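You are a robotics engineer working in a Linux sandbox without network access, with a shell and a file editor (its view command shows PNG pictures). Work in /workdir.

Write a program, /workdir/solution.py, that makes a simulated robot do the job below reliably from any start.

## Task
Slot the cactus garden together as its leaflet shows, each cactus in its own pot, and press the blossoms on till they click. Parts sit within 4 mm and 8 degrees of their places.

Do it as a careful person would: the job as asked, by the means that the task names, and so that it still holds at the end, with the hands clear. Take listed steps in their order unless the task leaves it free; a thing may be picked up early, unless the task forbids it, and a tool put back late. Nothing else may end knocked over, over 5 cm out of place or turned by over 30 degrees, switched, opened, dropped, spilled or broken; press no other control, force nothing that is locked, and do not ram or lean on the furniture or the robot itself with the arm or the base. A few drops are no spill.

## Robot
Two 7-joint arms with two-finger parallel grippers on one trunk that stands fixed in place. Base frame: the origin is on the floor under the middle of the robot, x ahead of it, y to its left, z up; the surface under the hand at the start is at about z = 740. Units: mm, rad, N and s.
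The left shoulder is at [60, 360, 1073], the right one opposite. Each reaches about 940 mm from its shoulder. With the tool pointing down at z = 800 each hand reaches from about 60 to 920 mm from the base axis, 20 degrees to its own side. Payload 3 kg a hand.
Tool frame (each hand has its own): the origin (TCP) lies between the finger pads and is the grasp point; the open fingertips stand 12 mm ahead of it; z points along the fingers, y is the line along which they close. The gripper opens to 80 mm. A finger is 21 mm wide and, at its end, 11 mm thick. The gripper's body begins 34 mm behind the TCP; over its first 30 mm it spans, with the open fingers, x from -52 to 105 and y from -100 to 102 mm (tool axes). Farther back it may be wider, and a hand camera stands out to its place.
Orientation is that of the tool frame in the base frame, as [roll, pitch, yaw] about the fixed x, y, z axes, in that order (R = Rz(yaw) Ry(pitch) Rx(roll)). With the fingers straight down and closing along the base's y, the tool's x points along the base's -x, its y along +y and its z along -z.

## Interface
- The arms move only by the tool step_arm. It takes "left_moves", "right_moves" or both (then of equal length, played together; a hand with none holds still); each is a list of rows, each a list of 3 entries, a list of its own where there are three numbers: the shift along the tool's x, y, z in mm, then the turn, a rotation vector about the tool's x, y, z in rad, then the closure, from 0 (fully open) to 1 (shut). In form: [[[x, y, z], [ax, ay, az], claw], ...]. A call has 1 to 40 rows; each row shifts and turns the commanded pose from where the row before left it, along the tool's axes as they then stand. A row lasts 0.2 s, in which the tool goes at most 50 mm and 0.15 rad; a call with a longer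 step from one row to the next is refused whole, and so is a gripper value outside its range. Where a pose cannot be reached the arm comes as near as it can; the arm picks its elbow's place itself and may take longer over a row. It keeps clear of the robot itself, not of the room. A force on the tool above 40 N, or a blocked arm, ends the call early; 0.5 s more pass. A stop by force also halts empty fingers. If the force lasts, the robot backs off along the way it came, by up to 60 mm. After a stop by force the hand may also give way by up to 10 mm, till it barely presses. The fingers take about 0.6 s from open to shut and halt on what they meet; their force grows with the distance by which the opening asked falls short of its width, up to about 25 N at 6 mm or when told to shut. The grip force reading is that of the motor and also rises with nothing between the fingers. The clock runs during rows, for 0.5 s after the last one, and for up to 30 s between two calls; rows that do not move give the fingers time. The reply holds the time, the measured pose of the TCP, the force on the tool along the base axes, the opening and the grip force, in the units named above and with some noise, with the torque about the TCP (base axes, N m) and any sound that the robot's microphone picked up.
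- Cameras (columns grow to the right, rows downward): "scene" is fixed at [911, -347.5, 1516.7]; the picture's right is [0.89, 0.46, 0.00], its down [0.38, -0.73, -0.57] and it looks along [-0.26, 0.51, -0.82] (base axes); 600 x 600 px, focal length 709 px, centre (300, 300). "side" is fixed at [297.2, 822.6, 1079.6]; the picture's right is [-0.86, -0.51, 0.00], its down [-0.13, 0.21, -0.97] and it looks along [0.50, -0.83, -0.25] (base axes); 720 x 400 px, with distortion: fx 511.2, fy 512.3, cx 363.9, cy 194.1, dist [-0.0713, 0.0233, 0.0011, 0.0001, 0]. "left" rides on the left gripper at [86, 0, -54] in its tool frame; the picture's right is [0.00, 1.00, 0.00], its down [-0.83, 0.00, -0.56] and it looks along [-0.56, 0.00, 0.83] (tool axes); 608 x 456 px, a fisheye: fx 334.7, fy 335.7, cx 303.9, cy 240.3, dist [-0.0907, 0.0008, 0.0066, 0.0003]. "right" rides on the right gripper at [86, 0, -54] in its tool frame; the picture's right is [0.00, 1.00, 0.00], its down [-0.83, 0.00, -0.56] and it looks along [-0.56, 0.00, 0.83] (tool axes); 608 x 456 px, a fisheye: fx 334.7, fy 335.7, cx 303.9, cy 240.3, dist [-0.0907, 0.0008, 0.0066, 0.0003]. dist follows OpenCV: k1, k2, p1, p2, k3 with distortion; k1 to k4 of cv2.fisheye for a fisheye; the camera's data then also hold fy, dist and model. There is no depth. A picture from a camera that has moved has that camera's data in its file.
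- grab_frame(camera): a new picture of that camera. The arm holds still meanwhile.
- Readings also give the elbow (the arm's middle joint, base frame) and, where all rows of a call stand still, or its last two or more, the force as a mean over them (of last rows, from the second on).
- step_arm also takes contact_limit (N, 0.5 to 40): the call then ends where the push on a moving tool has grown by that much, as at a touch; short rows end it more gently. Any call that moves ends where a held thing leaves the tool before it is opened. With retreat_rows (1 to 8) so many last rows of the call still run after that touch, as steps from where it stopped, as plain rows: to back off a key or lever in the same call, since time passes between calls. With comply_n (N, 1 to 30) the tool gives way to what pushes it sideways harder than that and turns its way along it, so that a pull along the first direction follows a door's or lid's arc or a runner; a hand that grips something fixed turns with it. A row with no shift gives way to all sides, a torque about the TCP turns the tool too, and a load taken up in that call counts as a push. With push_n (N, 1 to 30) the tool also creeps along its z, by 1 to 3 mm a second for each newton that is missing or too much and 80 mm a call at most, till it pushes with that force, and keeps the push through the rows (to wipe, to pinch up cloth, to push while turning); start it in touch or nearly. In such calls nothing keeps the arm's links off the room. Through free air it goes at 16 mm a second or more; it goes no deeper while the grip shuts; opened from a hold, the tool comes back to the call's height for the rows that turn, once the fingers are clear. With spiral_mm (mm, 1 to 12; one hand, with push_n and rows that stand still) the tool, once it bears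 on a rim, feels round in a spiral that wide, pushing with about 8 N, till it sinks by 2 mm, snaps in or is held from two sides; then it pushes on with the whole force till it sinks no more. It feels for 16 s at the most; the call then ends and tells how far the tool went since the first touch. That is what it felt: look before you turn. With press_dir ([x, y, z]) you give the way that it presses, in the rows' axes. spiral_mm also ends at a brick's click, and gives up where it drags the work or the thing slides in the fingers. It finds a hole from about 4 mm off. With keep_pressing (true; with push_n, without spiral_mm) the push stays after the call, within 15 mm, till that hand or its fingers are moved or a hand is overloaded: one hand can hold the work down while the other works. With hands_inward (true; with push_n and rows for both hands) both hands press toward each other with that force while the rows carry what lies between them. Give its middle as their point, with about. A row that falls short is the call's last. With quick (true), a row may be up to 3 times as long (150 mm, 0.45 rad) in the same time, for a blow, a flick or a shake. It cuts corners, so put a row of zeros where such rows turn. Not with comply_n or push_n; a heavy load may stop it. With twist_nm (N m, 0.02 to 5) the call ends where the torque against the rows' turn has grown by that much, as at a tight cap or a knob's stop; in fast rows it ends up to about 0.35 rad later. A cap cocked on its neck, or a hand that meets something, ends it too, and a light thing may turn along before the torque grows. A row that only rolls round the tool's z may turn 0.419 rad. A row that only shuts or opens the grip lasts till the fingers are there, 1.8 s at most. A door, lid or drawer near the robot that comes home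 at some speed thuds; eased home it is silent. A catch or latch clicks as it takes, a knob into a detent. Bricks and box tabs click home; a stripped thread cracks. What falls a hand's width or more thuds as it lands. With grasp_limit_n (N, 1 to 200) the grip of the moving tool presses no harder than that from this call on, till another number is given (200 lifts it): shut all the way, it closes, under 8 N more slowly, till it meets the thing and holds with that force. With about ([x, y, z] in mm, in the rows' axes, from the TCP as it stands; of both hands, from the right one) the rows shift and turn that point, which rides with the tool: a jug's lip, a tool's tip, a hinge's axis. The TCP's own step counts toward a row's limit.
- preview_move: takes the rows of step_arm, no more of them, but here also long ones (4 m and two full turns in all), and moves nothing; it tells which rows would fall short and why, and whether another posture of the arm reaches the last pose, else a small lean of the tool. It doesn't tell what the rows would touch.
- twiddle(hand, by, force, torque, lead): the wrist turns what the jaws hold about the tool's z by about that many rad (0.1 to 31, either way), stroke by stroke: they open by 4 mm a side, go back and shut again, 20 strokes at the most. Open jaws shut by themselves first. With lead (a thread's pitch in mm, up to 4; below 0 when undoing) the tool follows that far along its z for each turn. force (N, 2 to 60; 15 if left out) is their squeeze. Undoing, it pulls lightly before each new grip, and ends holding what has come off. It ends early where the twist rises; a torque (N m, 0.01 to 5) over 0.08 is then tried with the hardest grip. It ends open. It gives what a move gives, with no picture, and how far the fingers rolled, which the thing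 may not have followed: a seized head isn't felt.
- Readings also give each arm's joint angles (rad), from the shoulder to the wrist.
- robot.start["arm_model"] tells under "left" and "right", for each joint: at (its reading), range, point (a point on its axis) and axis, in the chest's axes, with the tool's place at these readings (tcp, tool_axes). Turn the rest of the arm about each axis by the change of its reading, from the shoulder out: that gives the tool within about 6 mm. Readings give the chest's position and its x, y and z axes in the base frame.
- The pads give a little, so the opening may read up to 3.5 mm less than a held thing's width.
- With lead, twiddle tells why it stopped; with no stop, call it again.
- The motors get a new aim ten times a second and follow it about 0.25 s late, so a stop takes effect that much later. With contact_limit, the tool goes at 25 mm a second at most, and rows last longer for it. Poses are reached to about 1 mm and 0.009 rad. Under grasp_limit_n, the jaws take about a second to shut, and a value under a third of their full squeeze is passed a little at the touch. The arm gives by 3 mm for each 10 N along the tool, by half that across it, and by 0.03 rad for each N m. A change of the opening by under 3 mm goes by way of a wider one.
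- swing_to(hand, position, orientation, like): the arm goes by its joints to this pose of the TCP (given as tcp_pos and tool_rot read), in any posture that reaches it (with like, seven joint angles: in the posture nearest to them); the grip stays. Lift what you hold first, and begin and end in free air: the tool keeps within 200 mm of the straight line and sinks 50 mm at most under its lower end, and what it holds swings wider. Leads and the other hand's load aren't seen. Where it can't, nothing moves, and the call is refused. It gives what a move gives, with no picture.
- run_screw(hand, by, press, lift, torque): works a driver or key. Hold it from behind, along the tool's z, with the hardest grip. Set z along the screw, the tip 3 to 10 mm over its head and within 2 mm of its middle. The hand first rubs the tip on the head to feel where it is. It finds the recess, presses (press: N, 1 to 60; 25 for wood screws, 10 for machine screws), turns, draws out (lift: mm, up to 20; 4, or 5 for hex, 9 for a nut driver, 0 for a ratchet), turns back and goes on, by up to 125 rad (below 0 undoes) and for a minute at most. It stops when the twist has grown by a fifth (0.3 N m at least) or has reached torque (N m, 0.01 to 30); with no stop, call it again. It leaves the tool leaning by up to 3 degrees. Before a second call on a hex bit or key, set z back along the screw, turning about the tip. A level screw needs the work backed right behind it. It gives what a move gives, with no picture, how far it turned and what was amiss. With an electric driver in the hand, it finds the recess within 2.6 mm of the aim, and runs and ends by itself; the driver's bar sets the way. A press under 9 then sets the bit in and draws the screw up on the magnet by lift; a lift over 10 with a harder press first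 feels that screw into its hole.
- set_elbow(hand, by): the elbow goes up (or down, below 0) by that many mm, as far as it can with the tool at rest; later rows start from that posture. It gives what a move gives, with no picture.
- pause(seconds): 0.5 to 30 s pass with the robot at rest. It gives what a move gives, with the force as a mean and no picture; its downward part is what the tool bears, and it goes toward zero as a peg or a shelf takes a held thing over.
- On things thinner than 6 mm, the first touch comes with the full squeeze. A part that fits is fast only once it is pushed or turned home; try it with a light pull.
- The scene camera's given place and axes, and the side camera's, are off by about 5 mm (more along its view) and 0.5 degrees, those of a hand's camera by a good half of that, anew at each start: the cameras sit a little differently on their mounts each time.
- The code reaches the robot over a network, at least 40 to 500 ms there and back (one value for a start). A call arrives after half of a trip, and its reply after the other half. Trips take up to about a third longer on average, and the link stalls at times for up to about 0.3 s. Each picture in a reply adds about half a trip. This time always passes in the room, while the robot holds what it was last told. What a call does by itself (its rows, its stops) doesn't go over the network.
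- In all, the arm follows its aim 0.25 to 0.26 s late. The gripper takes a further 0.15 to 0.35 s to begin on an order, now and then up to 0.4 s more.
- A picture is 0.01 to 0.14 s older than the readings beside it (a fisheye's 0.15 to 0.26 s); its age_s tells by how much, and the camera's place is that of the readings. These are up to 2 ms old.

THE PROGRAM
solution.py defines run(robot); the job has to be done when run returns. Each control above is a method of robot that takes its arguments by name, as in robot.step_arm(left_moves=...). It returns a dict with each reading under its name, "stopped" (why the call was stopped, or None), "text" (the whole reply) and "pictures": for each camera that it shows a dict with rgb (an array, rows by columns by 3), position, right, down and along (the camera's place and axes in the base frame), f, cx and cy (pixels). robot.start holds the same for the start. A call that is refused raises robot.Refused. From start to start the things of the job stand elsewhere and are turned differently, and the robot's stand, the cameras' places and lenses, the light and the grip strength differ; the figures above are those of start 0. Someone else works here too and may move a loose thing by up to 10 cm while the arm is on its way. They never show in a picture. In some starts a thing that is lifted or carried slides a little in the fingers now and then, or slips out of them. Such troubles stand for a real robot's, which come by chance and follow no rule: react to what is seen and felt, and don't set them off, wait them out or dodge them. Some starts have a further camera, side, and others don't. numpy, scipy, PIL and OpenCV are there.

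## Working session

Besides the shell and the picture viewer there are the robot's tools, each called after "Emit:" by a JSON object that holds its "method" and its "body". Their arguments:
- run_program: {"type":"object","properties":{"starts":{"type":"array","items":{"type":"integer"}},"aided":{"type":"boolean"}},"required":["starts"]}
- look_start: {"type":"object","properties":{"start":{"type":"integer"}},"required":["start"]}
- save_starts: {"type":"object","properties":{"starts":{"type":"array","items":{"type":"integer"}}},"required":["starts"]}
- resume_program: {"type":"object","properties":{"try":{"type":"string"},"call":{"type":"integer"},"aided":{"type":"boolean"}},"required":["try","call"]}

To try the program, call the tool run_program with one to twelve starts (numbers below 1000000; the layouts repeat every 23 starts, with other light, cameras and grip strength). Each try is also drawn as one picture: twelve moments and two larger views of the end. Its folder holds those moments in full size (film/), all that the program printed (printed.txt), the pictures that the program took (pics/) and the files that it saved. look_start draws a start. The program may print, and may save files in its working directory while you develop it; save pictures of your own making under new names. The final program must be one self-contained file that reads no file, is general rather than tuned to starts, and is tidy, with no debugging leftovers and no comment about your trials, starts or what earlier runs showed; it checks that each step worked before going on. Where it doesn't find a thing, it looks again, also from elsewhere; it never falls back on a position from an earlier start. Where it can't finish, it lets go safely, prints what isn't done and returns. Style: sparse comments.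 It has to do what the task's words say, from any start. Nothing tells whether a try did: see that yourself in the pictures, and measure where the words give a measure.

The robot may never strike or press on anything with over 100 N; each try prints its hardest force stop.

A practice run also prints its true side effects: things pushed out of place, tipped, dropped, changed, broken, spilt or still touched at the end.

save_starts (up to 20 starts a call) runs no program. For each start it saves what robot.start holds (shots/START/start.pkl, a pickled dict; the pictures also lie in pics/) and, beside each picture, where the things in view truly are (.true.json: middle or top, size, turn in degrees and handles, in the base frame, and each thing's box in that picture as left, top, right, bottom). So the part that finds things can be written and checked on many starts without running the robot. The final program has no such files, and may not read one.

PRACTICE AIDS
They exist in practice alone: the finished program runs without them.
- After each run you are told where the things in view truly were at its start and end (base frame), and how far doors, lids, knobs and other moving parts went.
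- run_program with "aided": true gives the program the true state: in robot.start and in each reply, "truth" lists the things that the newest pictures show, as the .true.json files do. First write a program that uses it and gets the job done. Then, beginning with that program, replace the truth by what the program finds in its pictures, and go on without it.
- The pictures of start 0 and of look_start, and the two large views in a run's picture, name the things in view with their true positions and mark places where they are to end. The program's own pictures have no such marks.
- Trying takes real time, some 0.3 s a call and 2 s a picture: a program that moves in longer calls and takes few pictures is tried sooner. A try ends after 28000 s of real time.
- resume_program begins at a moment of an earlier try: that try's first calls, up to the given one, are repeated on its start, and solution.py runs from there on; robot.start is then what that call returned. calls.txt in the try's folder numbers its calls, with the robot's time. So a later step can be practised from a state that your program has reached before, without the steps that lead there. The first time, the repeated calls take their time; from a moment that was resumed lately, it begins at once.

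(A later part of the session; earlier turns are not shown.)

Emit:
{"method": "run_program", "body": {"starts": [118,119,120,121,122,123,124,125,126,127,128,129], "aided": false}}

```text
start 118: the program ran to its end; ended at 1262 s after 562 calls; force stops 0; side effects: none; picture: runs/041_start118/film.png
truly, at the start (base frame, mm): garden base middle [707.0, 73.0, 748.0], turned -93.0 degrees; picket fence middle [599.0, 111.0, 780.0], turned -91.0 degrees; yellow sign middle [635.0, 343.0, 768.0], turned -90.0 degrees; blue pot middle [809.0, -17.0, 756.0], turned -87.0 degrees; broad round cactus half middle [685.0, 343.0, 789.0], turned -90.0 degrees; pegged round cactus half middle [763.0, -108.0, 793.0], turned -2.0 degrees; orange pot middle [812.0, 173.0, 756.0], turned -90.0 degrees; broad tall cactus half middle [814.0, 343.0, 801.0], turned -90.0 degrees; pegged tall cactus half middle [760.0, -190.0, 806.0], turned -2.0 degrees; cream pot middle [808.0, 84.0, 756.0], turned -89.0 degrees; broad paddle cactus half middle [750.0, 343.0, 793.0], turned -90.0 degrees; pegged paddle cactus half middle [762.0, -150.0, 796.0], turned -2.0 degrees; pink blossom middle [688.0, -108.0, 769.0], turned -2.0 degrees; pink blossom middle [685.0, -187.0, 769.0], turned -2.0 degrees; pink blossom middle [650.0, -146.0, 769.0], turned -2.0 degrees; black roller middle [665.0, -294.0, 761.0], turned -90.0 degrees
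truly, at the end (base frame, mm): garden base middle [706.0, 73.0, 748.0], turned -93.0 degrees; picket fence middle [750.0, 70.0, 780.0], turned -93.0 degrees; yellow sign middle [662.0, 75.0, 762.0], turned 87.0 degrees; blue pot middle [711.0, 161.0, 766.0], turned 87.0 degrees; broad round cactus half middle [710.0, 161.0, 801.0], turned 87.0 degrees; pegged round cactus half middle [710.0, 161.0, 805.0], turned -3.0 degrees; orange pot middle [706.0, 72.0, 766.0], turned -93.0 degrees; broad tall cactus half middle [706.0, 72.0, 813.0], turned 87.0 degrees; pegged tall cactus half middle [707.0, 72.0, 818.0], turned 177.0 degrees; cream pot middle [701.0, -15.0, 766.0], turned -93.0 degrees; broad paddle cactus half middle [700.0, -15.0, 805.0], turned -93.0 degrees; pegged paddle cactus half middle [700.0, -15.0, 808.0], turned -3.0 degrees; pink blossom middle [710.0, 161.0, 853.0], turned -14.0 degrees; pink blossom middle [707.0, 72.0, 879.0], turned -3.0 degrees; pink blossom middle [700.0, -15.0, 859.0], turned -3.0 degrees; steel roller middle [655.0, -360.0, 761.0], turned -90.0 degrees
The cactus garden is complete.

start 119: the program ran to its end; ended at 1711 s after 674 calls; force stops 0; side effects: none; picture: runs/041_start119/film.png
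truly, at the start (base frame, mm): garden base middle [701.0, -23.0, 748.0], turned -89.0 degrees; picket fence middle [592.0, -18.0, 780.0], turned -92.0 degrees; yellow sign middle [627.0, 222.0, 768.0], turned -105.0 degrees; blue pot middle [802.0, -90.0, 756.0], turned -88.0 degrees; broad round cactus half middle [674.0, 209.0, 789.0], turned -105.0 degrees; pegged round cactus half middle [746.0, -219.0, 793.0], turned -9.0 degrees; orange pot middle [805.0, 86.0, 756.0], turned -80.0 degrees; broad tall cactus half middle [800.0, 174.0, 801.0], turned -105.0 degrees; pegged tall cactus half middle [733.0, -299.0, 806.0], turned -9.0 degrees; cream pot middle [797.0, -4.0, 756.0], turned -88.0 degrees; broad paddle cactus half middle [737.0, 192.0, 793.0], turned -105.0 degrees; pegged paddle cactus half middle [739.0, -260.0, 796.0], turned -9.0 degrees; pink blossom middle [671.0, -209.0, 769.0], turned -9.0 degrees; pink blossom middle [659.0, -288.0, 769.0], turned -9.0 degrees; pink blossom middle [629.0, -243.0, 769.0], turned -9.0 degrees; slotted block middle [713.0, 198.0, 751.0], turned -105.0 degrees
truly, at the end (base frame, mm): garden base middle [701.0, -25.0, 748.0], turned -88.0 degrees; picket fence middle [745.0, -24.0, 780.0], turned -88.0 degrees; yellow sign middle [657.0, -27.0, 762.0], turned -88.0 degrees; blue pot middle [698.0, 63.0, 766.0], turned 92.0 degrees; broad round cactus half middle [698.0, 63.0, 801.0], turned -88.0 degrees; pegged round cactus half middle [698.0, 63.0, 805.0], turned -178.0 degrees; orange pot middle [701.0, -26.0, 766.0], turned 92.0 degrees; broad tall cactus half middle [700.0, -25.0, 813.0], turned 92.0 degrees; pegged tall cactus half middle [700.0, -26.0, 818.0], turned 2.0 degrees; cream pot middle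 [703.0, -114.0, 766.0], turned -88.0 degrees; broad paddle cactus half middle [703.0, -113.0, 805.0], turned 91.0 degrees; pegged paddle cactus half middle [703.0, -114.0, 808.0], turned -178.0 degrees; pink blossom middle [700.0, -26.0, 879.0], turned 2.0 degrees; pink blossom middle [698.0, 63.0, 853.0], turned 1.0 degrees; pink blossom middle [703.0, -114.0, 859.0], turned 2.0 degrees; steel roller middle [655.0, -460.0, 761.0], turned -90.0 degrees
Trying again: the cream pot won't go in
The cactus garden is complete.

start 120: the program ran to its end; ended at 1743 s after 679 calls; force stops 0; side effects: none; picture: runs/041_start120/film.png
truly, at the start (base frame, mm): garden base middle [705.0, 35.0, 748.0], turned -90.0 degrees; picket fence middle [604.0, -35.0, 780.0], turned -89.0 degrees; yellow sign middle [597.0, 288.0, 768.0], turned -89.0 degrees; blue pot middle [801.0, -59.0, 756.0], turned -90.0 degrees; broad round cactus half middle [646.0, 289.0, 789.0], turned -89.0 degrees; pegged round cactus half middle [777.0, -144.0, 793.0], turned 6.0 degrees; orange pot middle [888.0, 299.0, 756.0], turned -139.0 degrees; broad tall cactus half middle [776.0, 291.0, 801.0], turned -89.0 degrees; pegged tall cactus half middle [785.0, -225.0, 806.0], turned 6.0 degrees; cream pot middle [812.0, 35.0, 756.0], turned -90.0 degrees; broad paddle cactus half middle [711.0, 290.0, 793.0], turned -89.0 degrees; pegged paddle cactus half middle [781.0, -186.0, 796.0], turned 6.0 degrees; pink blossom middle [702.0, -154.0, 769.0], turned 6.0 degrees; pink blossom middle [710.0, -233.0, 769.0], turned 6.0 degrees; pink blossom middle [669.0, -197.0, 769.0], turned 6.0 degrees; fence block middle [604.0, -35.0, 748.0], turned -89.0 degrees
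truly, at the end (base frame, mm): garden base middle [706.0, 35.0, 748.0], turned -90.0 degrees; picket fence middle [750.0, 34.0, 780.0], turned -90.0 degrees; yellow sign middle [661.0, 35.0, 762.0], turned 90.0 degrees; blue pot middle [705.0, 122.0, 766.0], turned -90.0 degrees; broad round cactus half middle [705.0, 122.0, 801.0], turned 90.0 degrees; pegged round cactus half middle [704.0, 122.0, 805.0], turned 0.0 degrees; orange pot middle [705.0, 34.0, 766.0], turned -90.0 degrees; broad tall cactus half middle [705.0, 34.0, 813.0], turned 90.0 degrees; pegged tall cactus half middle [704.0, 34.0, 818.0], turned -180.0 degrees; cream pot middle [705.0, -54.0, 766.0], turned -90.0 degrees; broad paddle cactus half middle [704.0, -54.0, 805.0], turned 90.0 degrees; pegged paddle cactus half middle [704.0, -54.0, 808.0], turned 180.0 degrees; pink blossom middle [704.0, -54.0, 859.0], turned 0.0 degrees; pink blossom middle [704.0, 34.0, 879.0], turned 0.0 degrees; pink blossom middle [704.0, 122.0, 853.0], turned -59.0 degrees; steel roller middle [655.0, -410.0, 761.0], turned -90.0 degrees
Trying again: the fence has slipped out of the hand
The cactus garden is complete.

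start 121: the program ran to its end; ended at 1216 s after 559 calls; force stops 0; side effects: none; picture: runs/041_start121/film.png
truly, at the start (base frame, mm): garden base middle [705.0, 134.0, 748.0], turned -89.0 degrees; picket fence middle [599.0, 159.0, 780.0], turned -83.0 degrees; yellow sign middle [591.0, 397.0, 768.0], turned -91.0 degrees; blue pot middle [809.0, 38.0, 756.0], turned -88.0 degrees; broad round cactus half middle [641.0, 396.0, 789.0], turned -91.0 degrees; pegged round cactus half middle [731.0, -56.0, 793.0], turned 2.0 degrees; orange pot middle [808.0, 274.0, 756.0], turned -88.0 degrees; broad tall cactus half middle [771.0, 394.0, 801.0], turned -91.0 degrees; pegged tall cactus half middle [734.0, -137.0, 806.0], turned 2.0 degrees; cream pot middle [801.0, 109.0, 756.0], turned -88.0 degrees; broad paddle cactus half middle [706.0, 395.0, 793.0], turned -91.0 degrees; pegged paddle cactus half middle [733.0, -98.0, 796.0], turned 2.0 degrees; pink blossom middle [656.0, -61.0, 769.0], turned 2.0 degrees; pink blossom middle [659.0, -141.0, 769.0], turned 2.0 degrees; pink blossom middle [621.0, -102.0, 769.0], turned 2.0 degrees; black roller middle [665.0, -244.0, 761.0], turned -90.0 degrees
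truly, at the end (base frame, mm): garden base middle [705.0, 134.0, 748.0], turned -89.0 degrees; picket fence middle [749.0, 136.0, 780.0], turned -89.0 degrees; yellow sign middle [661.0, 133.0, 762.0], turned 91.0 degrees; blue pot middle [703.0, 223.0, 766.0], turned 91.0 degrees; broad round cactus half middle [703.0, 223.0, 801.0], turned 91.0 degrees; pegged round cactus half middle [702.0, 223.0, 805.0], turned -179.0 degrees; orange pot middle [705.0, 135.0, 766.0], turned 91.0 degrees; broad tall cactus half middle [705.0, 134.0, 813.0], turned 91.0 degrees; pegged tall cactus half middle [704.0, 135.0, 818.0], turned -179.0 degrees; cream pot middle [706.0, 47.0, 766.0], turned 91.0 degrees; broad paddle cactus half middle [706.0, 46.0, 805.0], turned 91.0 degrees; pegged paddle cactus half middle [706.0, 47.0, 808.0], turned 1.0 degrees; pink blossom middle [702.0, 223.0, 853.0], turned 68.0 degrees; pink blossom middle [704.0, 135.0, 879.0], turned 0.0 degrees; pink blossom middle [706.0, 47.0, 859.0], turned 1.0 degrees; steel roller middle [655.0, -310.0, 761.0], turned -90.0 degrees
The cactus garden is complete.

start 122: the program ran to its end; ended at 1317 s after 572 calls; force stops 0; side effects: none; picture: runs/041_start122/film.png
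truly, at the start (base frame, mm): garden base middle [712.0, -14.0, 748.0], turned -89.0 degrees; picket fence middle [602.0, -39.0, 780.0], turned -99.0 degrees; yellow sign middle [602.0, 199.0, 768.0], turned -82.0 degrees; blue pot middle [812.0, -103.0, 756.0], turned -90.0 degrees; broad round cactus half middle [651.0, 205.0, 789.0], turned -82.0 degrees; pegged round cactus half middle [712.0, -200.0, 793.0], turned 10.0 degrees; orange pot middle [885.0, 246.0, 756.0], turned -109.0 degrees; broad tall cactus half middle [780.0, 223.0, 801.0], turned -82.0 degrees; pegged tall cactus half middle [726.0, -280.0, 806.0], turned 10.0 degrees; cream pot middle [812.0, -15.0, 756.0], turned -90.0 degrees; broad paddle cactus half middle [715.0, 214.0, 793.0], turned -82.0 degrees; pegged paddle cactus half middle [719.0, -241.0, 796.0], turned 10.0 degrees; pink blossom middle [638.0, -215.0, 769.0], turned 10.0 degrees; pink blossom middle [652.0, -293.0, 769.0], turned 10.0 degrees; pink blossom middle [609.0, -260.0, 769.0], turned 10.0 degrees; slotted block middle [691.0, 211.0, 751.0], turned -82.0 degrees
truly, at the end (base frame, mm): garden base middle [712.0, -14.0, 748.0], turned -89.0 degrees; picket fence middle [756.0, -14.0, 780.0], turned -89.0 degrees; yellow sign middle [668.0, -15.0, 762.0], turned -89.0 degrees; blue pot middle [712.0, 73.0, 766.0], turned -89.0 degrees; broad round cactus half middle [712.0, 73.0, 801.0], turned -89.0 degrees; pegged round cactus half middle [712.0, 73.0, 805.0], turned 1.0 degrees; orange pot middle [712.0, -15.0, 766.0], turned -89.0 degrees; broad tall cactus half middle [712.0, -15.0, 813.0], turned -89.0 degrees; pegged tall cactus half middle [711.0, -15.0, 818.0], turned 1.0 degrees; cream pot middle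 [714.0, -102.0, 766.0], turned 91.0 degrees; broad paddle cactus half middle [714.0, -102.0, 805.0], turned 91.0 degrees; pegged paddle cactus half middle [714.0, -102.0, 808.0], turned -179.0 degrees; pink blossom middle [711.0, -15.0, 879.0], turned 177.0 degrees; pink blossom middle [712.0, 73.0, 853.0], turned 128.0 degrees; pink blossom middle [714.0, -102.0, 859.0], turned -179.0 degrees; steel roller middle [655.0, -460.0, 761.0], turned -90.0 degrees
The cactus garden is complete.

start 123: the program ran to its end; ended at 1341 s after 598 calls; force stops 0; side effects: none; picture: runs/041_start123/film.png
truly, at the start (base frame, mm): garden base middle [716.0, -6.0, 748.0], turned -89.0 degrees; picket fence middle [609.0, -26.0, 780.0], turned -96.0 degrees; yellow sign middle [623.0, 220.0, 768.0], turned -86.0 degrees; blue pot middle [812.0, -103.0, 756.0], turned -90.0 degrees; broad round cactus half middle [672.0, 223.0, 789.0], turned -86.0 degrees; pegged round cactus half middle [759.0, -190.0, 793.0], turned -2.0 degrees; orange pot middle [812.0, 73.0, 756.0], turned -90.0 degrees; broad tall cactus half middle [802.0, 232.0, 801.0], turned -86.0 degrees; pegged tall cactus half middle [757.0, -271.0, 806.0], turned -2.0 degrees; cream pot middle [812.0, -15.0, 756.0], turned -90.0 degrees; broad paddle cactus half middle [737.0, 228.0, 793.0], turned -86.0 degrees; pegged paddle cactus half middle [758.0, -232.0, 796.0], turned -2.0 degrees; pink blossom middle [684.0, -190.0, 769.0], turned -2.0 degrees; pink blossom middle [682.0, -270.0, 769.0], turned -2.0 degrees; pink blossom middle [646.0, -229.0, 769.0], turned -2.0 degrees; black roller middle [665.0, -394.0, 761.0], turned -90.0 degrees
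truly, at the end (base frame, mm): garden base middle [717.0, -6.0, 748.0], turned -89.0 degrees; picket fence middle [761.0, -6.0, 780.0], turned -89.0 degrees; yellow sign middle [672.0, -8.0, 762.0], turned 91.0 degrees; blue pot middle [715.0, 81.0, 766.0], turned 91.0 degrees; broad round cactus half middle [715.0, 81.0, 801.0], turned -89.0 degrees; pegged round cactus half middle [715.0, 81.0, 805.0], turned -179.0 degrees; orange pot middle [716.0, -7.0, 766.0], turned -88.0 degrees; broad tall cactus half middle [716.0, -7.0, 813.0], turned -88.0 degrees; pegged tall cactus half middle [716.0, -7.0, 818.0], turned -178.0 degrees; cream pot middle [719.0, -95.0, 766.0], turned 91.0 degrees; broad paddle cactus half middle [719.0, -95.0, 805.0], turned 91.0 degrees; pegged paddle cactus half middle [719.0, -95.0, 808.0], turned 1.0 degrees; pink blossom middle [715.0, 81.0, 853.0], turned 62.0 degrees; pink blossom middle [716.0, -7.0, 879.0], turned 2.0 degrees; pink blossom middle [719.0, -95.0, 859.0], turned 3.0 degrees; steel roller middle [655.0, -460.0, 761.0], turned -90.0 degrees
The cactus garden is complete.

start 124: the program ran to its end; ended at 1435 s after 640 calls; force stops 0; side effects: none; picture: runs/041_start124/film.png
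truly, at the start (base frame, mm): garden base middle [703.0, -31.0, 748.0], turned -89.0 degrees; picket fence middle [590.0, 30.0, 780.0], turned -88.0 degrees; yellow sign middle [606.0, 221.0, 768.0], turned -92.0 degrees; blue pot middle [805.0, -110.0, 756.0], turned -87.0 degrees; broad round cactus half middle [656.0, 219.0, 789.0], turned -92.0 degrees; pegged round cactus half middle [774.0, -199.0, 793.0], turned 1.0 degrees; orange pot middle [801.0, 58.0, 756.0], turned -98.0 degrees; broad tall cactus half middle [786.0, 214.0, 801.0], turned -92.0 degrees; pegged tall cactus half middle [776.0, -281.0, 806.0], turned 1.0 degrees; cream pot middle [797.0, -29.0, 756.0], turned -91.0 degrees; broad paddle cactus half middle [721.0, 216.0, 793.0], turned -92.0 degrees; pegged paddle cactus half middle [775.0, -241.0, 796.0], turned 1.0 degrees; pink blossom middle [699.0, -202.0, 769.0], turned 1.0 degrees; pink blossom middle [701.0, -282.0, 769.0], turned 1.0 degrees; pink blossom middle [663.0, -243.0, 769.0], turned 1.0 degrees; slotted block middle [696.0, 217.0, 751.0], turned -92.0 degrees
truly, at the end (base frame, mm): garden base middle [702.0, -32.0, 748.0], turned -89.0 degrees; picket fence middle [746.0, -32.0, 780.0], turned -89.0 degrees; yellow sign middle [659.0, -32.0, 762.0], turned 91.0 degrees; blue pot middle [701.0, 57.0, 766.0], turned -89.0 degrees; broad round cactus half middle [701.0, 57.0, 801.0], turned -89.0 degrees; pegged round cactus half middle [701.0, 57.0, 805.0], turned -179.0 degrees; orange pot middle [702.0, -32.0, 766.0], turned 91.0 degrees; broad tall cactus half middle [702.0, -32.0, 813.0], turned -90.0 degrees; pegged tall cactus half middle [702.0, -32.0, 818.0], turned 1.0 degrees; cream pot middle [703.0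, -120.0, 766.0], turned -89.0 degrees; broad paddle cactus half middle [702.0, -120.0, 805.0], turned 91.0 degrees; pegged paddle cactus half middle [702.0, -120.0, 808.0], turned -179.0 degrees; pink blossom middle [701.0, 57.0, 853.0], turned -119.0 degrees; pink blossom middle [702.0, -32.0, 879.0], turned 2.0 degrees; pink blossom middle [702.0, -120.0, 859.0], turned 179.0 degrees; steel roller middle [655.0, -460.0, 761.0], turned -90.0 degrees
The cactus garden is complete.

start 125: the program ran to its end; ended at 1353 s after 605 calls; force stops 0; side effects: none; picture: runs/041_start125/film.png
truly, at the start (base frame, mm): garden base middle [580.0, -219.0, 748.0], turned -45.0 degrees; picket fence middle [484.0, -264.0, 780.0], turned -46.0 degrees; yellow sign middle [352.0, -132.0, 768.0], turned -36.0 degrees; blue pot middle [844.0, -319.0, 756.0], turned 144.0 degrees; broad round cactus half middle [381.0, -92.0, 789.0], turned -36.0 degrees; pegged round cactus half middle [718.0, -317.0, 793.0], turned 45.0 degrees; orange pot middle [530.0, 104.0, 756.0], turned -126.0 degrees; broad tall cactus half middle [458.0, 14.0, 801.0], turned -36.0 degrees; pegged tall cactus half middle [775.0, -375.0, 806.0], turned 45.0 degrees; cream pot middle [608.0, -115.0, 756.0], turned -44.0 degrees; broad paddle cactus half middle [420.0, -39.0, 793.0], turned -36.0 degrees; pegged paddle cactus half middle [748.0, -347.0, 796.0], turned 45.0 degrees; pink blossom middle [666.0, -372.0, 769.0], turned 45.0 degrees; pink blossom middle [723.0, -428.0, 769.0], turned 45.0 degrees; pink blossom middle [668.0, -426.0, 769.0], turned 45.0 degrees; fence block middle [484.0, -264.0, 748.0], turned -46.0 degrees
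truly, at the end (base frame, mm): garden base middle [580.0, -220.0, 748.0], turned -45.0 degrees; picket fence middle [611.0, -189.0, 780.0], turned -45.0 degrees; yellow sign middle [548.0, -251.0, 762.0], turned 135.0 degrees; blue pot middle [517.0, -158.0, 766.0], turned -45.0 degrees; broad round cactus half middle [517.0, -158.0, 801.0], turned 135.0 degrees; pegged round cactus half middle [517.0, -159.0, 805.0], turned 45.0 degrees; orange pot middle [580.0, -219.0, 766.0], turned -45.0 degrees; broad tall cactus half middle [580.0, -219.0, 813.0], turned 135.0 degrees; pegged tall cactus half middle [579.0, -219.0, 818.0], turned 45.0 degrees; cream pot middle [642.0, -282.0, 766.0], turned 136.0 degrees; broad paddle cactus half middle [642.0, -282.0, 805.0], turned 136.0 degrees; pegged paddle cactus half middle [642.0, -282.0, 808.0], turned 46.0 degrees; pink blossom middle [517.0, -159.0, 853.0], turned 114.0 degrees; pink blossom middle [580.0, -219.0, 879.0], turned -135.0 degrees; pink blossom middle [642.0, -281.0, 859.0], turned -134.0 degrees; fence block middle [484.0, -264.0, 748.0], turned -46.0 degrees
Trying again: no way to the place of the orange pot
Trying again: the blossom 0 won't go in
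The cactus garden is complete.

start 126: the program ran to its end; ended at 1621 s after 631 calls; force stops 0; side effects: none; picture: runs/041_start126/film.png
truly, at the start (base frame, mm): garden base middle [704.0, -21.0, 748.0], turned -88.0 degrees; picket fence middle [594.0, -25.0, 780.0], turned -92.0 degrees; yellow sign middle [594.0, 213.0, 768.0], turned -88.0 degrees; blue pot middle [799.0, -230.0, 756.0], turned -180.0 degrees; broad round cactus half middle [644.0, 215.0, 789.0], turned -88.0 degrees; pegged round cactus half middle [720.0, -215.0, 793.0], turned -6.0 degrees; orange pot middle [852.0, 252.0, 756.0], turned 54.0 degrees; broad tall cactus half middle [774.0, 219.0, 801.0], turned -88.0 degrees; pegged tall cactus half middle [712.0, -296.0, 806.0], turned -6.0 degrees; cream pot middle [809.0, 2.0, 756.0], turned -93.0 degrees; broad paddle cactus half middle [709.0, 217.0, 793.0], turned -88.0 degrees; pegged paddle cactus half middle [716.0, -257.0, 796.0], turned -6.0 degrees; pink blossom middle [646.0, -208.0, 769.0], turned -6.0 degrees; pink blossom middle [637.0, -288.0, 769.0], turned -6.0 degrees; pink blossom middle [605.0, -244.0, 769.0], turned -6.0 degrees; slotted block middle [666.0, -251.0, 753.0], turned -96.0 degrees
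truly, at the end (base frame, mm): garden base middle [704.0, -20.0, 748.0], turned -88.0 degrees; picket fence middle [748.0, -19.0, 780.0], turned -88.0 degrees; yellow sign middle [660.0, -21.0, 762.0], turned 92.0 degrees; blue pot middle [701.0, 68.0, 766.0], turned -88.0 degrees; broad round cactus half middle [702.0, 69.0, 801.0], turned -88.0 degrees; pegged round cactus half middle [702.0, 69.0, 805.0], turned 2.0 degrees; orange pot middle [705.0, -21.0, 766.0], turned -88.0 degrees; broad tall cactus half middle [705.0, -21.0, 813.0], turned -88.0 degrees; pegged tall cactus half middle [705.0, -21.0, 818.0], turned -178.0 degrees; cream pot middle [708.0, -109.0, 766.0], turned -88.0 degrees; broad paddle cactus half middle [707.0, -108.0, 805.0], turned -88.0 degrees; pegged paddle cactus half middle [707.0, -109.0, 808.0], turned -178.0 degrees; pink blossom middle [702.0, 69.0, 853.0], turned 63.0 degrees; pink blossom middle [705.0, -21.0, 879.0], turned 2.0 degrees; pink blossom middle [707.0, -109.0, 859.0], turned 2.0 degrees; steel roller middle [655.0, -460.0, 761.0], turned -90.0 degrees
Trying again: the pegged tall stands otherwise than was thought
The cactus garden is complete.

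start 127: the program ran to its end; ended at 1183 s after 518 calls; force stops 0; side effects: none; picture: runs/041_start127/film.png
truly, at the start (base frame, mm): garden base middle [705.0, 35.0, 748.0], turned -90.0 degrees; picket fence middle [608.0, 35.0, 780.0], turned -90.0 degrees; yellow sign middle [583.0, 284.0, 768.0], turned -87.0 degrees; blue pot middle [802.0, -110.0, 756.0], turned -89.0 degrees; broad round cactus half middle [633.0, 286.0, 789.0], turned -87.0 degrees; pegged round cactus half middle [703.0, -145.0, 793.0], turned -1.0 degrees; orange pot middle [807.0, 130.0, 756.0], turned -96.0 degrees; broad tall cactus half middle [763.0, 294.0, 801.0], turned -87.0 degrees; pegged tall cactus half middle [701.0, -226.0, 806.0], turned -1.0 degrees; cream pot middle [812.0, 35.0, 756.0], turned -90.0 degrees; broad paddle cactus half middle [698.0, 290.0, 793.0], turned -87.0 degrees; pegged paddle cactus half middle [702.0, -187.0, 796.0], turned -1.0 degrees; pink blossom middle [628.0, -145.0, 769.0], turned -1.0 degrees; pink blossom middle [626.0, -225.0, 769.0], turned -1.0 degrees; pink blossom middle [590.0, -184.0, 769.0], turned -1.0 degrees; slotted block middle [652.0, -186.0, 753.0], turned -91.0 degrees
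truly, at the end (base frame, mm): garden base middle [705.0, 36.0, 748.0], turned -90.0 degrees; picket fence middle [749.0, 36.0, 780.0], turned -90.0 degrees; yellow sign middle [661.0, 35.0, 762.0], turned 90.0 degrees; blue pot middle [705.0, 123.0, 766.0], turned -90.0 degrees; broad round cactus half middle [705.0, 123.0, 801.0], turned -89.0 degrees; pegged round cactus half middle [704.0, 123.0, 805.0], turned -179.0 degrees; orange pot middle [705.0, 36.0, 766.0], turned -89.0 degrees; broad tall cactus half middle [705.0, 36.0, 813.0], turned -89.0 degrees; pegged tall cactus half middle [704.0, 36.0, 818.0], turned -179.0 degrees; cream pot middle [704.0, -52.0, 766.0], turned -90.0 degrees; broad paddle cactus half middle [704.0, -52.0, 805.0], turned -90.0 degrees; pegged paddle cactus half middle [704.0, -51.0, 808.0], turned -180.0 degrees; pink blossom middle [704.0, 36.0, 879.0], turned 1.0 degrees; pink blossom middle [704.0, 123.0, 853.0], turned -59.0 degrees; pink blossom middle [704.0, -51.0, 859.0], turned 0.0 degrees; steel roller middle [655.0, -410.0, 761.0], turned -90.0 degrees
The cactus garden is complete.

start 128: the program ran to its end; ended at 1507 s after 617 calls; force stops 0; side effects: none; picture: runs/041_start128/film.png
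truly, at the start (base frame, mm): garden base middle [703.0, 35.0, 748.0], turned -88.0 degrees; picket fence middle [597.0, 62.0, 780.0], turned -95.0 degrees; yellow sign middle [602.0, 259.0, 768.0], turned -95.0 degrees; blue pot middle [806.0, -101.0, 756.0], turned -89.0 degrees; broad round cactus half middle [651.0, 254.0, 789.0], turned -95.0 degrees; pegged round cactus half middle [724.0, -160.0, 793.0], turned -11.0 degrees; orange pot middle [805.0, 134.0, 756.0], turned -86.0 degrees; broad tall cactus half middle [781.0, 242.0, 801.0], turned -95.0 degrees; pegged tall cactus half middle [708.0, -240.0, 806.0], turned -11.0 degrees; cream pot middle [806.0, 4.0, 756.0], turned -78.0 degrees; broad paddle cactus half middle [716.0, 248.0, 793.0], turned -95.0 degrees; pegged paddle cactus half middle [716.0, -201.0, 796.0], turned -11.0 degrees; pink blossom middle [650.0, -148.0, 769.0], turned -11.0 degrees; pink blossom middle [635.0, -226.0, 769.0], turned -11.0 degrees; pink blossom middle [606.0, -180.0, 769.0], turned -11.0 degrees; slotted block middle [691.0, 251.0, 751.0], turned -95.0 degrees
truly, at the end (base frame, mm): garden base middle [703.0, 34.0, 748.0], turned -88.0 degrees; picket fence middle [747.0, 36.0, 780.0], turned -88.0 degrees; yellow sign middle [659.0, 33.0, 762.0], turned -88.0 degrees; blue pot middle [700.0, 122.0, 766.0], turned -88.0 degrees; broad round cactus half middle [700.0, 122.0, 801.0], turned 92.0 degrees; pegged round cactus half middle [700.0, 122.0, 805.0], turned -178.0 degrees; orange pot middle [702.0, 35.0, 766.0], turned -88.0 degrees; broad tall cactus half middle [702.0, 35.0, 813.0], turned 92.0 degrees; pegged tall cactus half middle [701.0, 35.0, 818.0], turned -178.0 degrees; cream pot middle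 [707.0, -54.0, 766.0], turned -87.0 degrees; broad paddle cactus half middle [707.0, -54.0, 805.0], turned -87.0 degrees; pegged paddle cactus half middle [707.0, -54.0, 808.0], turned 3.0 degrees; pink blossom middle [700.0, 122.0, 853.0], turned -118.0 degrees; pink blossom middle [701.0, 35.0, 879.0], turned 116.0 degrees; pink blossom middle [707.0, -54.0, 859.0], turned 1.0 degrees; steel roller middle [655.0, -410.0, 761.0], turned -90.0 degrees
Trying again: the cream pot has slipped out of the hand
The cactus garden is complete.

start 129: the program ran to its end; ended at 1260 s after 587 calls; force stops 0; side effects: none; picture: runs/041_start129/film.png
truly, at the start (base frame, mm): garden base middle [712.0, 60.0, 748.0], turned -92.0 degrees; picket fence middle [610.0, 91.0, 780.0], turned -91.0 degrees; yellow sign middle [617.0, 327.0, 768.0], turned -86.0 degrees; blue pot middle [839.0, -184.0, 756.0], turned 165.0 degrees; broad round cactus half middle [667.0, 330.0, 789.0], turned -86.0 degrees; pegged round cactus half middle [740.0, -113.0, 793.0], turned 1.0 degrees; orange pot middle [812.0, 173.0, 756.0], turned -90.0 degrees; broad tall cactus half middle [796.0, 340.0, 801.0], turned -86.0 degrees; pegged tall cactus half middle [742.0, -195.0, 806.0], turned 1.0 degrees; cream pot middle [811.0, 80.0, 756.0], turned -89.0 degrees; broad paddle cactus half middle [731.0, 335.0, 793.0], turned -86.0 degrees; pegged paddle cactus half middle [741.0, -155.0, 796.0], turned 1.0 degrees; pink blossom middle [665.0, -116.0, 769.0], turned 1.0 degrees; pink blossom middle [667.0, -196.0, 769.0], turned 1.0 degrees; pink blossom middle [629.0, -157.0, 769.0], turned 1.0 degrees; black roller middle [665.0, -294.0, 761.0], turned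 -90.0 degrees
truly, at the end (base frame, mm): garden base middle [712.0, 60.0, 748.0], turned -92.0 degrees; picket fence middle [755.0, 59.0, 780.0], turned -92.0 degrees; yellow sign middle [667.0, 62.0, 762.0], turned 88.0 degrees; blue pot middle [714.0, 148.0, 766.0], turned -92.0 degrees; broad round cactus half middle [714.0, 148.0, 801.0], turned 88.0 degrees; pegged round cactus half middle [713.0, 148.0, 805.0], turned 178.0 degrees; orange pot middle [711.0, 61.0, 766.0], turned -92.0 degrees; broad tall cactus half middle [712.0, 60.0, 813.0], turned 88.0 degrees; pegged tall cactus half middle [712.0, 61.0, 818.0], turned 178.0 degrees; cream pot middle [709.0, -28.0, 766.0], turned 88.0 degrees; broad paddle cactus half middle [710.0, -28.0, 805.0], turned -92.0 degrees; pegged paddle cactus half middle [710.0, -28.0, 808.0], turned 178.0 degrees; pink blossom middle [713.0, 148.0, 853.0], turned -113.0 degrees; pink blossom middle [712.0, 60.0, 879.0], turned 118.0 degrees; pink blossom middle [710.0, -28.0, 859.0], turned 114.0 degrees; steel roller middle [655.0, -360.0, 761.0], turned -90.0 degrees
The cactus garden is complete.
```

```bash
cd /workdir && sed -n 1,235p src/b_shapes.py | cut -c1-170
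```

```text
# ---------------------------------------------------------------- what the things look like

# log(R/G), log(B/G), least and greatest brightness against the table's
COLOURS = {
    "board": (0.33, -0.37, 0.25, 1.1), "pine": (0.15, -0.25, 0.45, 1.5),
    "soil": (0.24, -0.18, 0.2, 0.75), "white": (0.02, -0.02, 0.7, 2.8),
    "pink": (0.66, 0.16, 0.3, 1.4),
    "orange": (0.48, -0.29, 0.2, 1.1), "cream": (0.06, -0.09, 0.4, 2.0),
    "blue": (-0.28, 0.31, 0.2, 1.2), "round": (-0.25, -0.74, 0.25, 1.3),
    "paddle": (-0.66, -0.13, 0.2, 1.2), "tall": (-0.61, -0.42, 0.15, 1.0),
    "yellow": (0.13, -0.60, 0.3, 1.8), "tan": (0.20, -0.35, 0.35, 1.8),
    "cut": (0.27, -0.22, 0.1, 0.75), "hole": None, "any": None,
}
COLOUR = {name: i for i, name in enumerate(COLOURS)}
X, Y, Z = np.eye(3)
PLY = 5.0

# half outlines (across, up) of the flat parts, from the middle of the foot
OUTLINES = {
    "broad tall": [
        (0, 0), (18, 0), (20, 3), (20, 24), (14, 30), (14, 55), (30, 55), (35.3, 57.2),
        (37.5, 62.5), (37.5, 89.5), (35.3, 94.8), (30, 97), (24.7, 94.8), (22.5, 89.5), (22.5, 71),
        (14, 71), (14, 101), (12.1, 108), (7.5, 113), (2.9, 115), (2.9, 59), (0, 59)],
    "broad paddle": [
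        (0, 0), (18, 0), (20, 3), (20, 24), (14, 31), (19, 39), (22, 49), (23, 60), (22, 72),
        (29, 75), (35, 82), (38, 91), (36, 96), (31, 97.5), (23, 95), (15.5, 87), (10, 93),
        (2.9, 96), (2.9, 49), (0, 49)],
    "broad round": [
        (0, 0), (18, 0), (20, 3), (20, 24), (13.5, 31.5), (22.5, 37), (30.3, 45), (34, 53), (35, 60),
        (34, 67), (30.3, 75), (22.5, 83), (13.4, 87.7), (2.9, 90), (2.9, 45.5), (0, 45.5)],
    "pegged tall": [
        (0, 58.5), (2.9, 58.5), (2.9, 2), (4.5, 0), (12, 0), (14, 3), (14, 24), (13.7, 70), (27, 70),
        (31.6, 71.9), (33.5, 76.5), (33.5, 95.5), (31.6, 100), (27, 102), (22.4, 100), (20.5, 95.5),
        (20.5, 83), (13.7, 83), (13.7, 101), (12, 108), (7.5, 113), (2.75, 115), (2.75, 122),
        (1.5, 124), (0, 124)],
    "pegged paddle": [
        (0, 49), (2.9, 49), (2.9, 2), (4.5, 0), (12, 0), (14, 3), (14, 24), (12, 30.5), (17, 39),
        (20, 49), (20.5, 59), (27, 60), (33, 65), (36, 72), (33.5, 76.5), (28, 77.5), (19, 74.5),
        (15, 85), (9, 92), (2.75, 95), (2.75, 102), (1.5, 104), (0, 104)],
    "pegged round": [
        (0, 46), (2.9, 46), (2.9, 2), (4.5, 0), (12, 0), (14, 3), (14, 24), (12, 31), (20, 36.5),
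        (26.8, 44.5), (30, 52), (31, 59.5), (30, 67), (26.8, 74.5), (20, 82.5), (12, 87.2),
        (2.75, 89.4), (2.75, 96), (1.5, 98), (0, 98)],
    "sign": [
        (0, 0), (18, 0), (20, 2), (20, 10), (31, 10), (33, 12), (33, 29), (31, 31), (0, 31)],
    "fence": [(0, 0), (98, 0), (100, 2), (100, 10), (123, 10)] + [
        p for c in range(115, -1, -23)
        for p in ((c + 8, 58), (c, 68), (c - 8, 58), (c - 8, 36), (c - 15, 36)) if p[0] >= 0],
}


class Shape:
    """Edges, coloured surface samples and solid boxes of a rigid thing, in its own frame.

    falls: the ways it may lie after a fall; guise: the turn about z after which its colours look the same."""

    def __init__(self, boxes, step=2.5, colour=None, falls=(), guise=0):
        self.boxes, self.step, self.mask = np.array(boxes, float), step, None
        self.colour, self.falls, self.guise = colour, falls, guise
        self.height, self.size = self.boxes[:, 1, 2].max(), np.ptp(self.boxes, axis=(0, 1))
        self.edges = np.zeros((0, 15))  # point, tangent, normals and colours left and right, rounded
        self.skin = np.zeros((0, 8))    # point, normal, colour, weight
        grids = [lattice(*[spaced(a, b, 2 * step) for a, b in zip(*box)]) for box in self.boxes]
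        self.hull = np.vstack([g[(g[:, None] == box).any((1, 2))] for g, box in zip(grids, self.boxes)])

    def line(self, a, b, left, right, colours, rounded=False):
        n = max(1, round(np.linalg.norm(b - a) / self.step))
        points = a + (np.arange(n)[:, None] + 0.5) / n * (b - a)
        rest = np.r_[unit(b - a), unit(left), unit(right), [COLOUR[c] for c in colours], rounded]
        self.edges = np.vstack([self.edges, np.c_[points, np.tile(rest, (n, 1))]])

    def rim(self, corners, normal, face, side, flat=False):
        """A closed border with the face on its left."""
        for a, b in zip(corners, np.roll(corners, -1, 0)):
            if np.linalg.norm(b - a) > 0.9:
                colour = face((a + b) / 2) if callable(face) else face
                self.line(a, b, normal, normal if flat else np.cross(b - a, normal), (colour, side))

    def paint(self, points, normal, colour, weight=1.0):
        rest = np.r_[normal, COLOUR[colour], weight / len(points)]
        self.skin = np.vstack([self.skin, np.c_[points, np.tile(rest, (len(points), 1))]])

    def covers(self, points):
        cells = np.rint((points[..., 1:] + (130, 10)) * 4).astype(int)
        return self.mask[cells[..., 1].clip(0, 559), cells[..., 0].clip(0, 1039)]


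def rectangle(dx, dy, z, x=0.0, y=0.0):
    return np.array([(1, -1, 0), (1, 1, 0), (-1, 1, 0), (-1, -1, 0)]) * (dx / 2, dy / 2, 0) + (x, y, z)


def border(corners, step):
    return np.vstack([np.linspace(a, b, int(np.linalg.norm(b - a) / step) + 1, endpoint=False)
                      for a, b in zip(corners, np.roll(corners, -1, 0))])


def plate_shape(name, colour, tab):
    half = np.array(OUTLINES[name], float)
    outline = np.vstack([half, half[::-1] * (-1, 1)])
    width, height = half.max(0)
    s = Shape([[(-PLY / 2, -width, 0), (PLY / 2, width, height)]], 4.0 if width > 60 else 2.0, colour,
              [np.eye(4), turn("y", 90), turn("x", 90)])
    image = np.zeros((560, 1040), np.uint8)
    cv2.fillPoly(image, [np.rint((outline + (130, 10)) * 4).astype(np.int32)], 1)
    depth = (cv2.distanceTransform(image, cv2.DIST_L2, 3)
             - cv2.distanceTransform(1 - image, cv2.DIST_L2, 3)) / 4
    s.mask = depth
    s.hull = s.hull[s.covers(s.hull) > -1]
    pitch = max(4.0, np.sqrt(width * height) / 8)
    grid = lattice([0], np.arange(-width - 8, width + 9, pitch), np.arange(tab + 3, height + 9, pitch))
    inside = s.covers(grid)
    for sign in (1, -1):
        corners = np.c_[np.full(len(outline), sign * PLY / 2), outline * (sign, 1)]
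        s.rim(corners, sign * X, lambda p: colour if p[2] > tab else "tan", "cut")
        foot = half[np.abs(half[:, 1] - tab) < 0.1, 0].min() - 1
        start = 4.0 if name.startswith("pegged") else 0.0
        for a, b in ((-foot, -start), (start, foot)):
            s.line(np.array([sign * PLY / 2, sign * a, tab]), np.array([sign * PLY / 2, sign * b, tab]),
                   sign * X, sign * X, (colour, "tan"))
        s.paint(grid[inside > 1.5] + sign * X * PLY / 2, sign * X, colour)
        s.paint(grid[(inside < -4) & (inside > -10)] + sign * X * PLY / 2, sign * X, colour, -0.6)
    s.hull = np.vstack([s.hull, s.edges[::2, :3]])
    return s


POT = (45.0, 53.0, 32.0)
POT_FOOT = (37.8, 48.1)


def octagon(dx, dy, z, corner=1.3):
    corners = rectangle(dx, dy, z)
    return np.array([c + corner * unit(corners[(i + k) % 4] - c) for i, c in enumerate(corners) for k in (-1, 1)])


def pot_shape(colour):
    dx, dy, h = POT
    s = Shape([[(-dx / 2, -dy / 2, h - 5), (dx / 2, dy / 2, h)],
               [(-POT_FOOT[0] / 2, -POT_FOOT[1] / 2, 0), (POT_FOOT[0] / 2, POT_FOOT[1] / 2, h)]],
              2.5, colour, [np.eye(4), turn("y", 96), turn("x", 95), turn("x", 180)], 90)
    top, band, foot = octagon(46.1, 54, 32.65), octagon(43.3, 51.7, 26), octagon(*POT_FOOT, 0)
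    sides = unit(np.cross(np.roll(top, -1, 0) - top, Z))
    walls = unit(sides - Z / 12)
    for i, j in zip(range(-1, 7), range(8)):
        s.line(foot[j], band[j], walls[i], walls[j], (colour, colour), True)
        if i % 2:
            s.line(top[i], top[j], Z, sides[i], (colour, colour), True)
            s.line(foot[j], foot[i], -Z, walls[i], ("any", colour), True)
            wall = [top[i] + f * (top[j] - top[i]) - sides[i] * (0.5 + d / 10) - d * Z
                    for f in (0.13, 0.38, 0.62, 0.87) for d in (4, 13, 22)]
            s.paint(np.array(wall), sides[i], colour, 0.7)
    s.rim(octagon(42.5, 50.5, 32.4, 0.6), Z, "soil", colour, flat=True)
    s.paint(lattice([-16, -9, 9, 16], [-20, -10, 10, 20], [h]), Z, "soil")
    s.paint(border(rectangle(dx + 14, dy + 14, h), 12), Z, "soil", -0.7)
    s.paint(lattice([-15, 0, 15], [-20, -7, 7, 20], [0]), -Z, colour)
    return s


BOARD = (110.0, 270.0, 16.0)
POCKETS = {"blue": 88.0, "orange": 0.0, "cream": -88.0}
SLOT_OFFSET, BEVEL = 44.0, 0.6


def block_shape(dx, dy, h, colour="pine"):
    s = Shape([[(-dx / 2, -dy / 2, 0), (dx / 2, dy / 2, h)]], 4.0)
    s.rim(rectangle(dx, dy, h - BEVEL), Z, colour, colour)
    s.paint(border(rectangle(dx - 12, dy - 12, h), 22), Z, colour)
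    s.paint(border(rectangle(dx + 26, dy + 26, h), 28), Z, colour, -0.8)
    return s


def board_shape():
    s, h = block_shape(*BOARD, "board"), BOARD[2] - BEVEL
    holes = [rectangle(40.7, 50.4, h, 0, y) for y in POCKETS.values()]
    for hole in holes + [rectangle(5.8, 201, h, SLOT_OFFSET), rectangle(5.8, 41, h, -SLOT_OFFSET)]:
        s.rim(hole[::-1], Z, "board", "hole")
    return s


def blossom_shape():
    s = Shape([[(-9, -9, 0), (9, 9, 14)], [(-11, -12.5, 6), (11, 12.5, 13)]],
              1.5, "pink", [np.eye(4), turn("y", 90), turn("x", 180)], 30)
    a = np.radians(np.arange(0, 360, 10))
    ring = np.c_[np.sin(-a), np.cos(a), 0 * a]
    petals = ring * (10.3 + 2.4 * np.abs(np.cos(3 * a)))[:, None]
    s.rim(petals + 13 * Z, Z, "pink", "pink")
    for p, q in zip(ring[::2] * 4, np.roll(ring[::2] * 4, -1, 0)):
        s.line(p + 14 * Z, q + 14 * Z, Z, Z, ("yellow", "pink"))
    tips = petals[np.cos(6 * a) > 0]
    tiers, below = [0.58 * tips, 0.92 * tips + 5 * Z, tips + 13 * Z], np.tile(-Z, (len(tips), 1))
    for low, high in zip(tiers, tiers[1:]):
        walls = unit(np.cross(np.roll(low, -1, 0) - low, high - low))
        for i in range(len(tips)):
            s.line(low[i], high[i], walls[i - 1], walls[i], ("pink", "pink"), True)
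            s.line(low[i], low[i - 1], below[i - 1], walls[i - 1], ("pink", "pink"), True)
            s.paint(0.45 * (low + high)[i:i + 1], walls[i], "pink", 0.05)
        below = walls
    s.paint(ring[::4] * 7.5 + 13 * Z, Z, "pink")
    s.paint(ring[::9] * 2 + 14 * Z, Z, "yellow", 0.3)
    s.paint(ring[::4] * 21 + 13 * Z, Z, "pink", -0.6)
    s.hull = s.edges[::2, :3]
    return s


def leaflet_shape():
    """The sheet lies in z = 0 and rises along x from its lower edge; its stand is a wedge."""
    s = Shape([[(0, -210, -4), (306, 210, 0)]], 6.0)
    sides = lattice(spaced(0, 300, 12), (-210, 210), spaced(-270, 0, 12))
    s.hull = np.vstack([s.hull, sides[(sides[:, 2] > -1.75 * sides[:, 0]) & (sides[:, 2] > 0.58 * sides[:, 0] - 240)]])
    return s


def neighbour_shape():
    """Room to be left for the other kit, before its own leaflet."""
    return Shape([[(-270, -320, 0), (0, 320, 14)], [(-260, -295, 0), (-135, 295, 48)],
                  [(-250, -150, 0), (0, 130, 190)]], 7.0)


BODY = np.array([[(-32, -103, -105), (32, 103, -33)], [(-40, -40, -270), (40, 40, -105)],
                 [(-53, -19, -85), (-30, 19, -45)], [(70, -22, -84), (110, 22, -48)],
                 [(30, -12, -98), (78, 12, -49)]], float)
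BULGE, CORES = 54.0, np.array([[(0, -51, -87), (0, 51, -87)], [(0, 0, -270), (0, 0, -87)]], float)
FINGER = np.array([[(-10.5, 0, back), (10.5, thick, front)]
                   for thick, back, front in ((13, 5, 12), (16, -2, 5), (20, -12, -2), (27, -34, -12))])


def hand_boxes(opening):
    finger = FINGER + Y * min(opening, 80) / 2
    return np.vstack([finger, np.sort(finger * (1, -1, 1), 1), BODY])


@functools.cache
def hand_shape(opening):
    return Shape(np.vstack([hand_boxes(opening), [[(-48, -100, -270), (48, 100, -55)]]]), 3.0)
```

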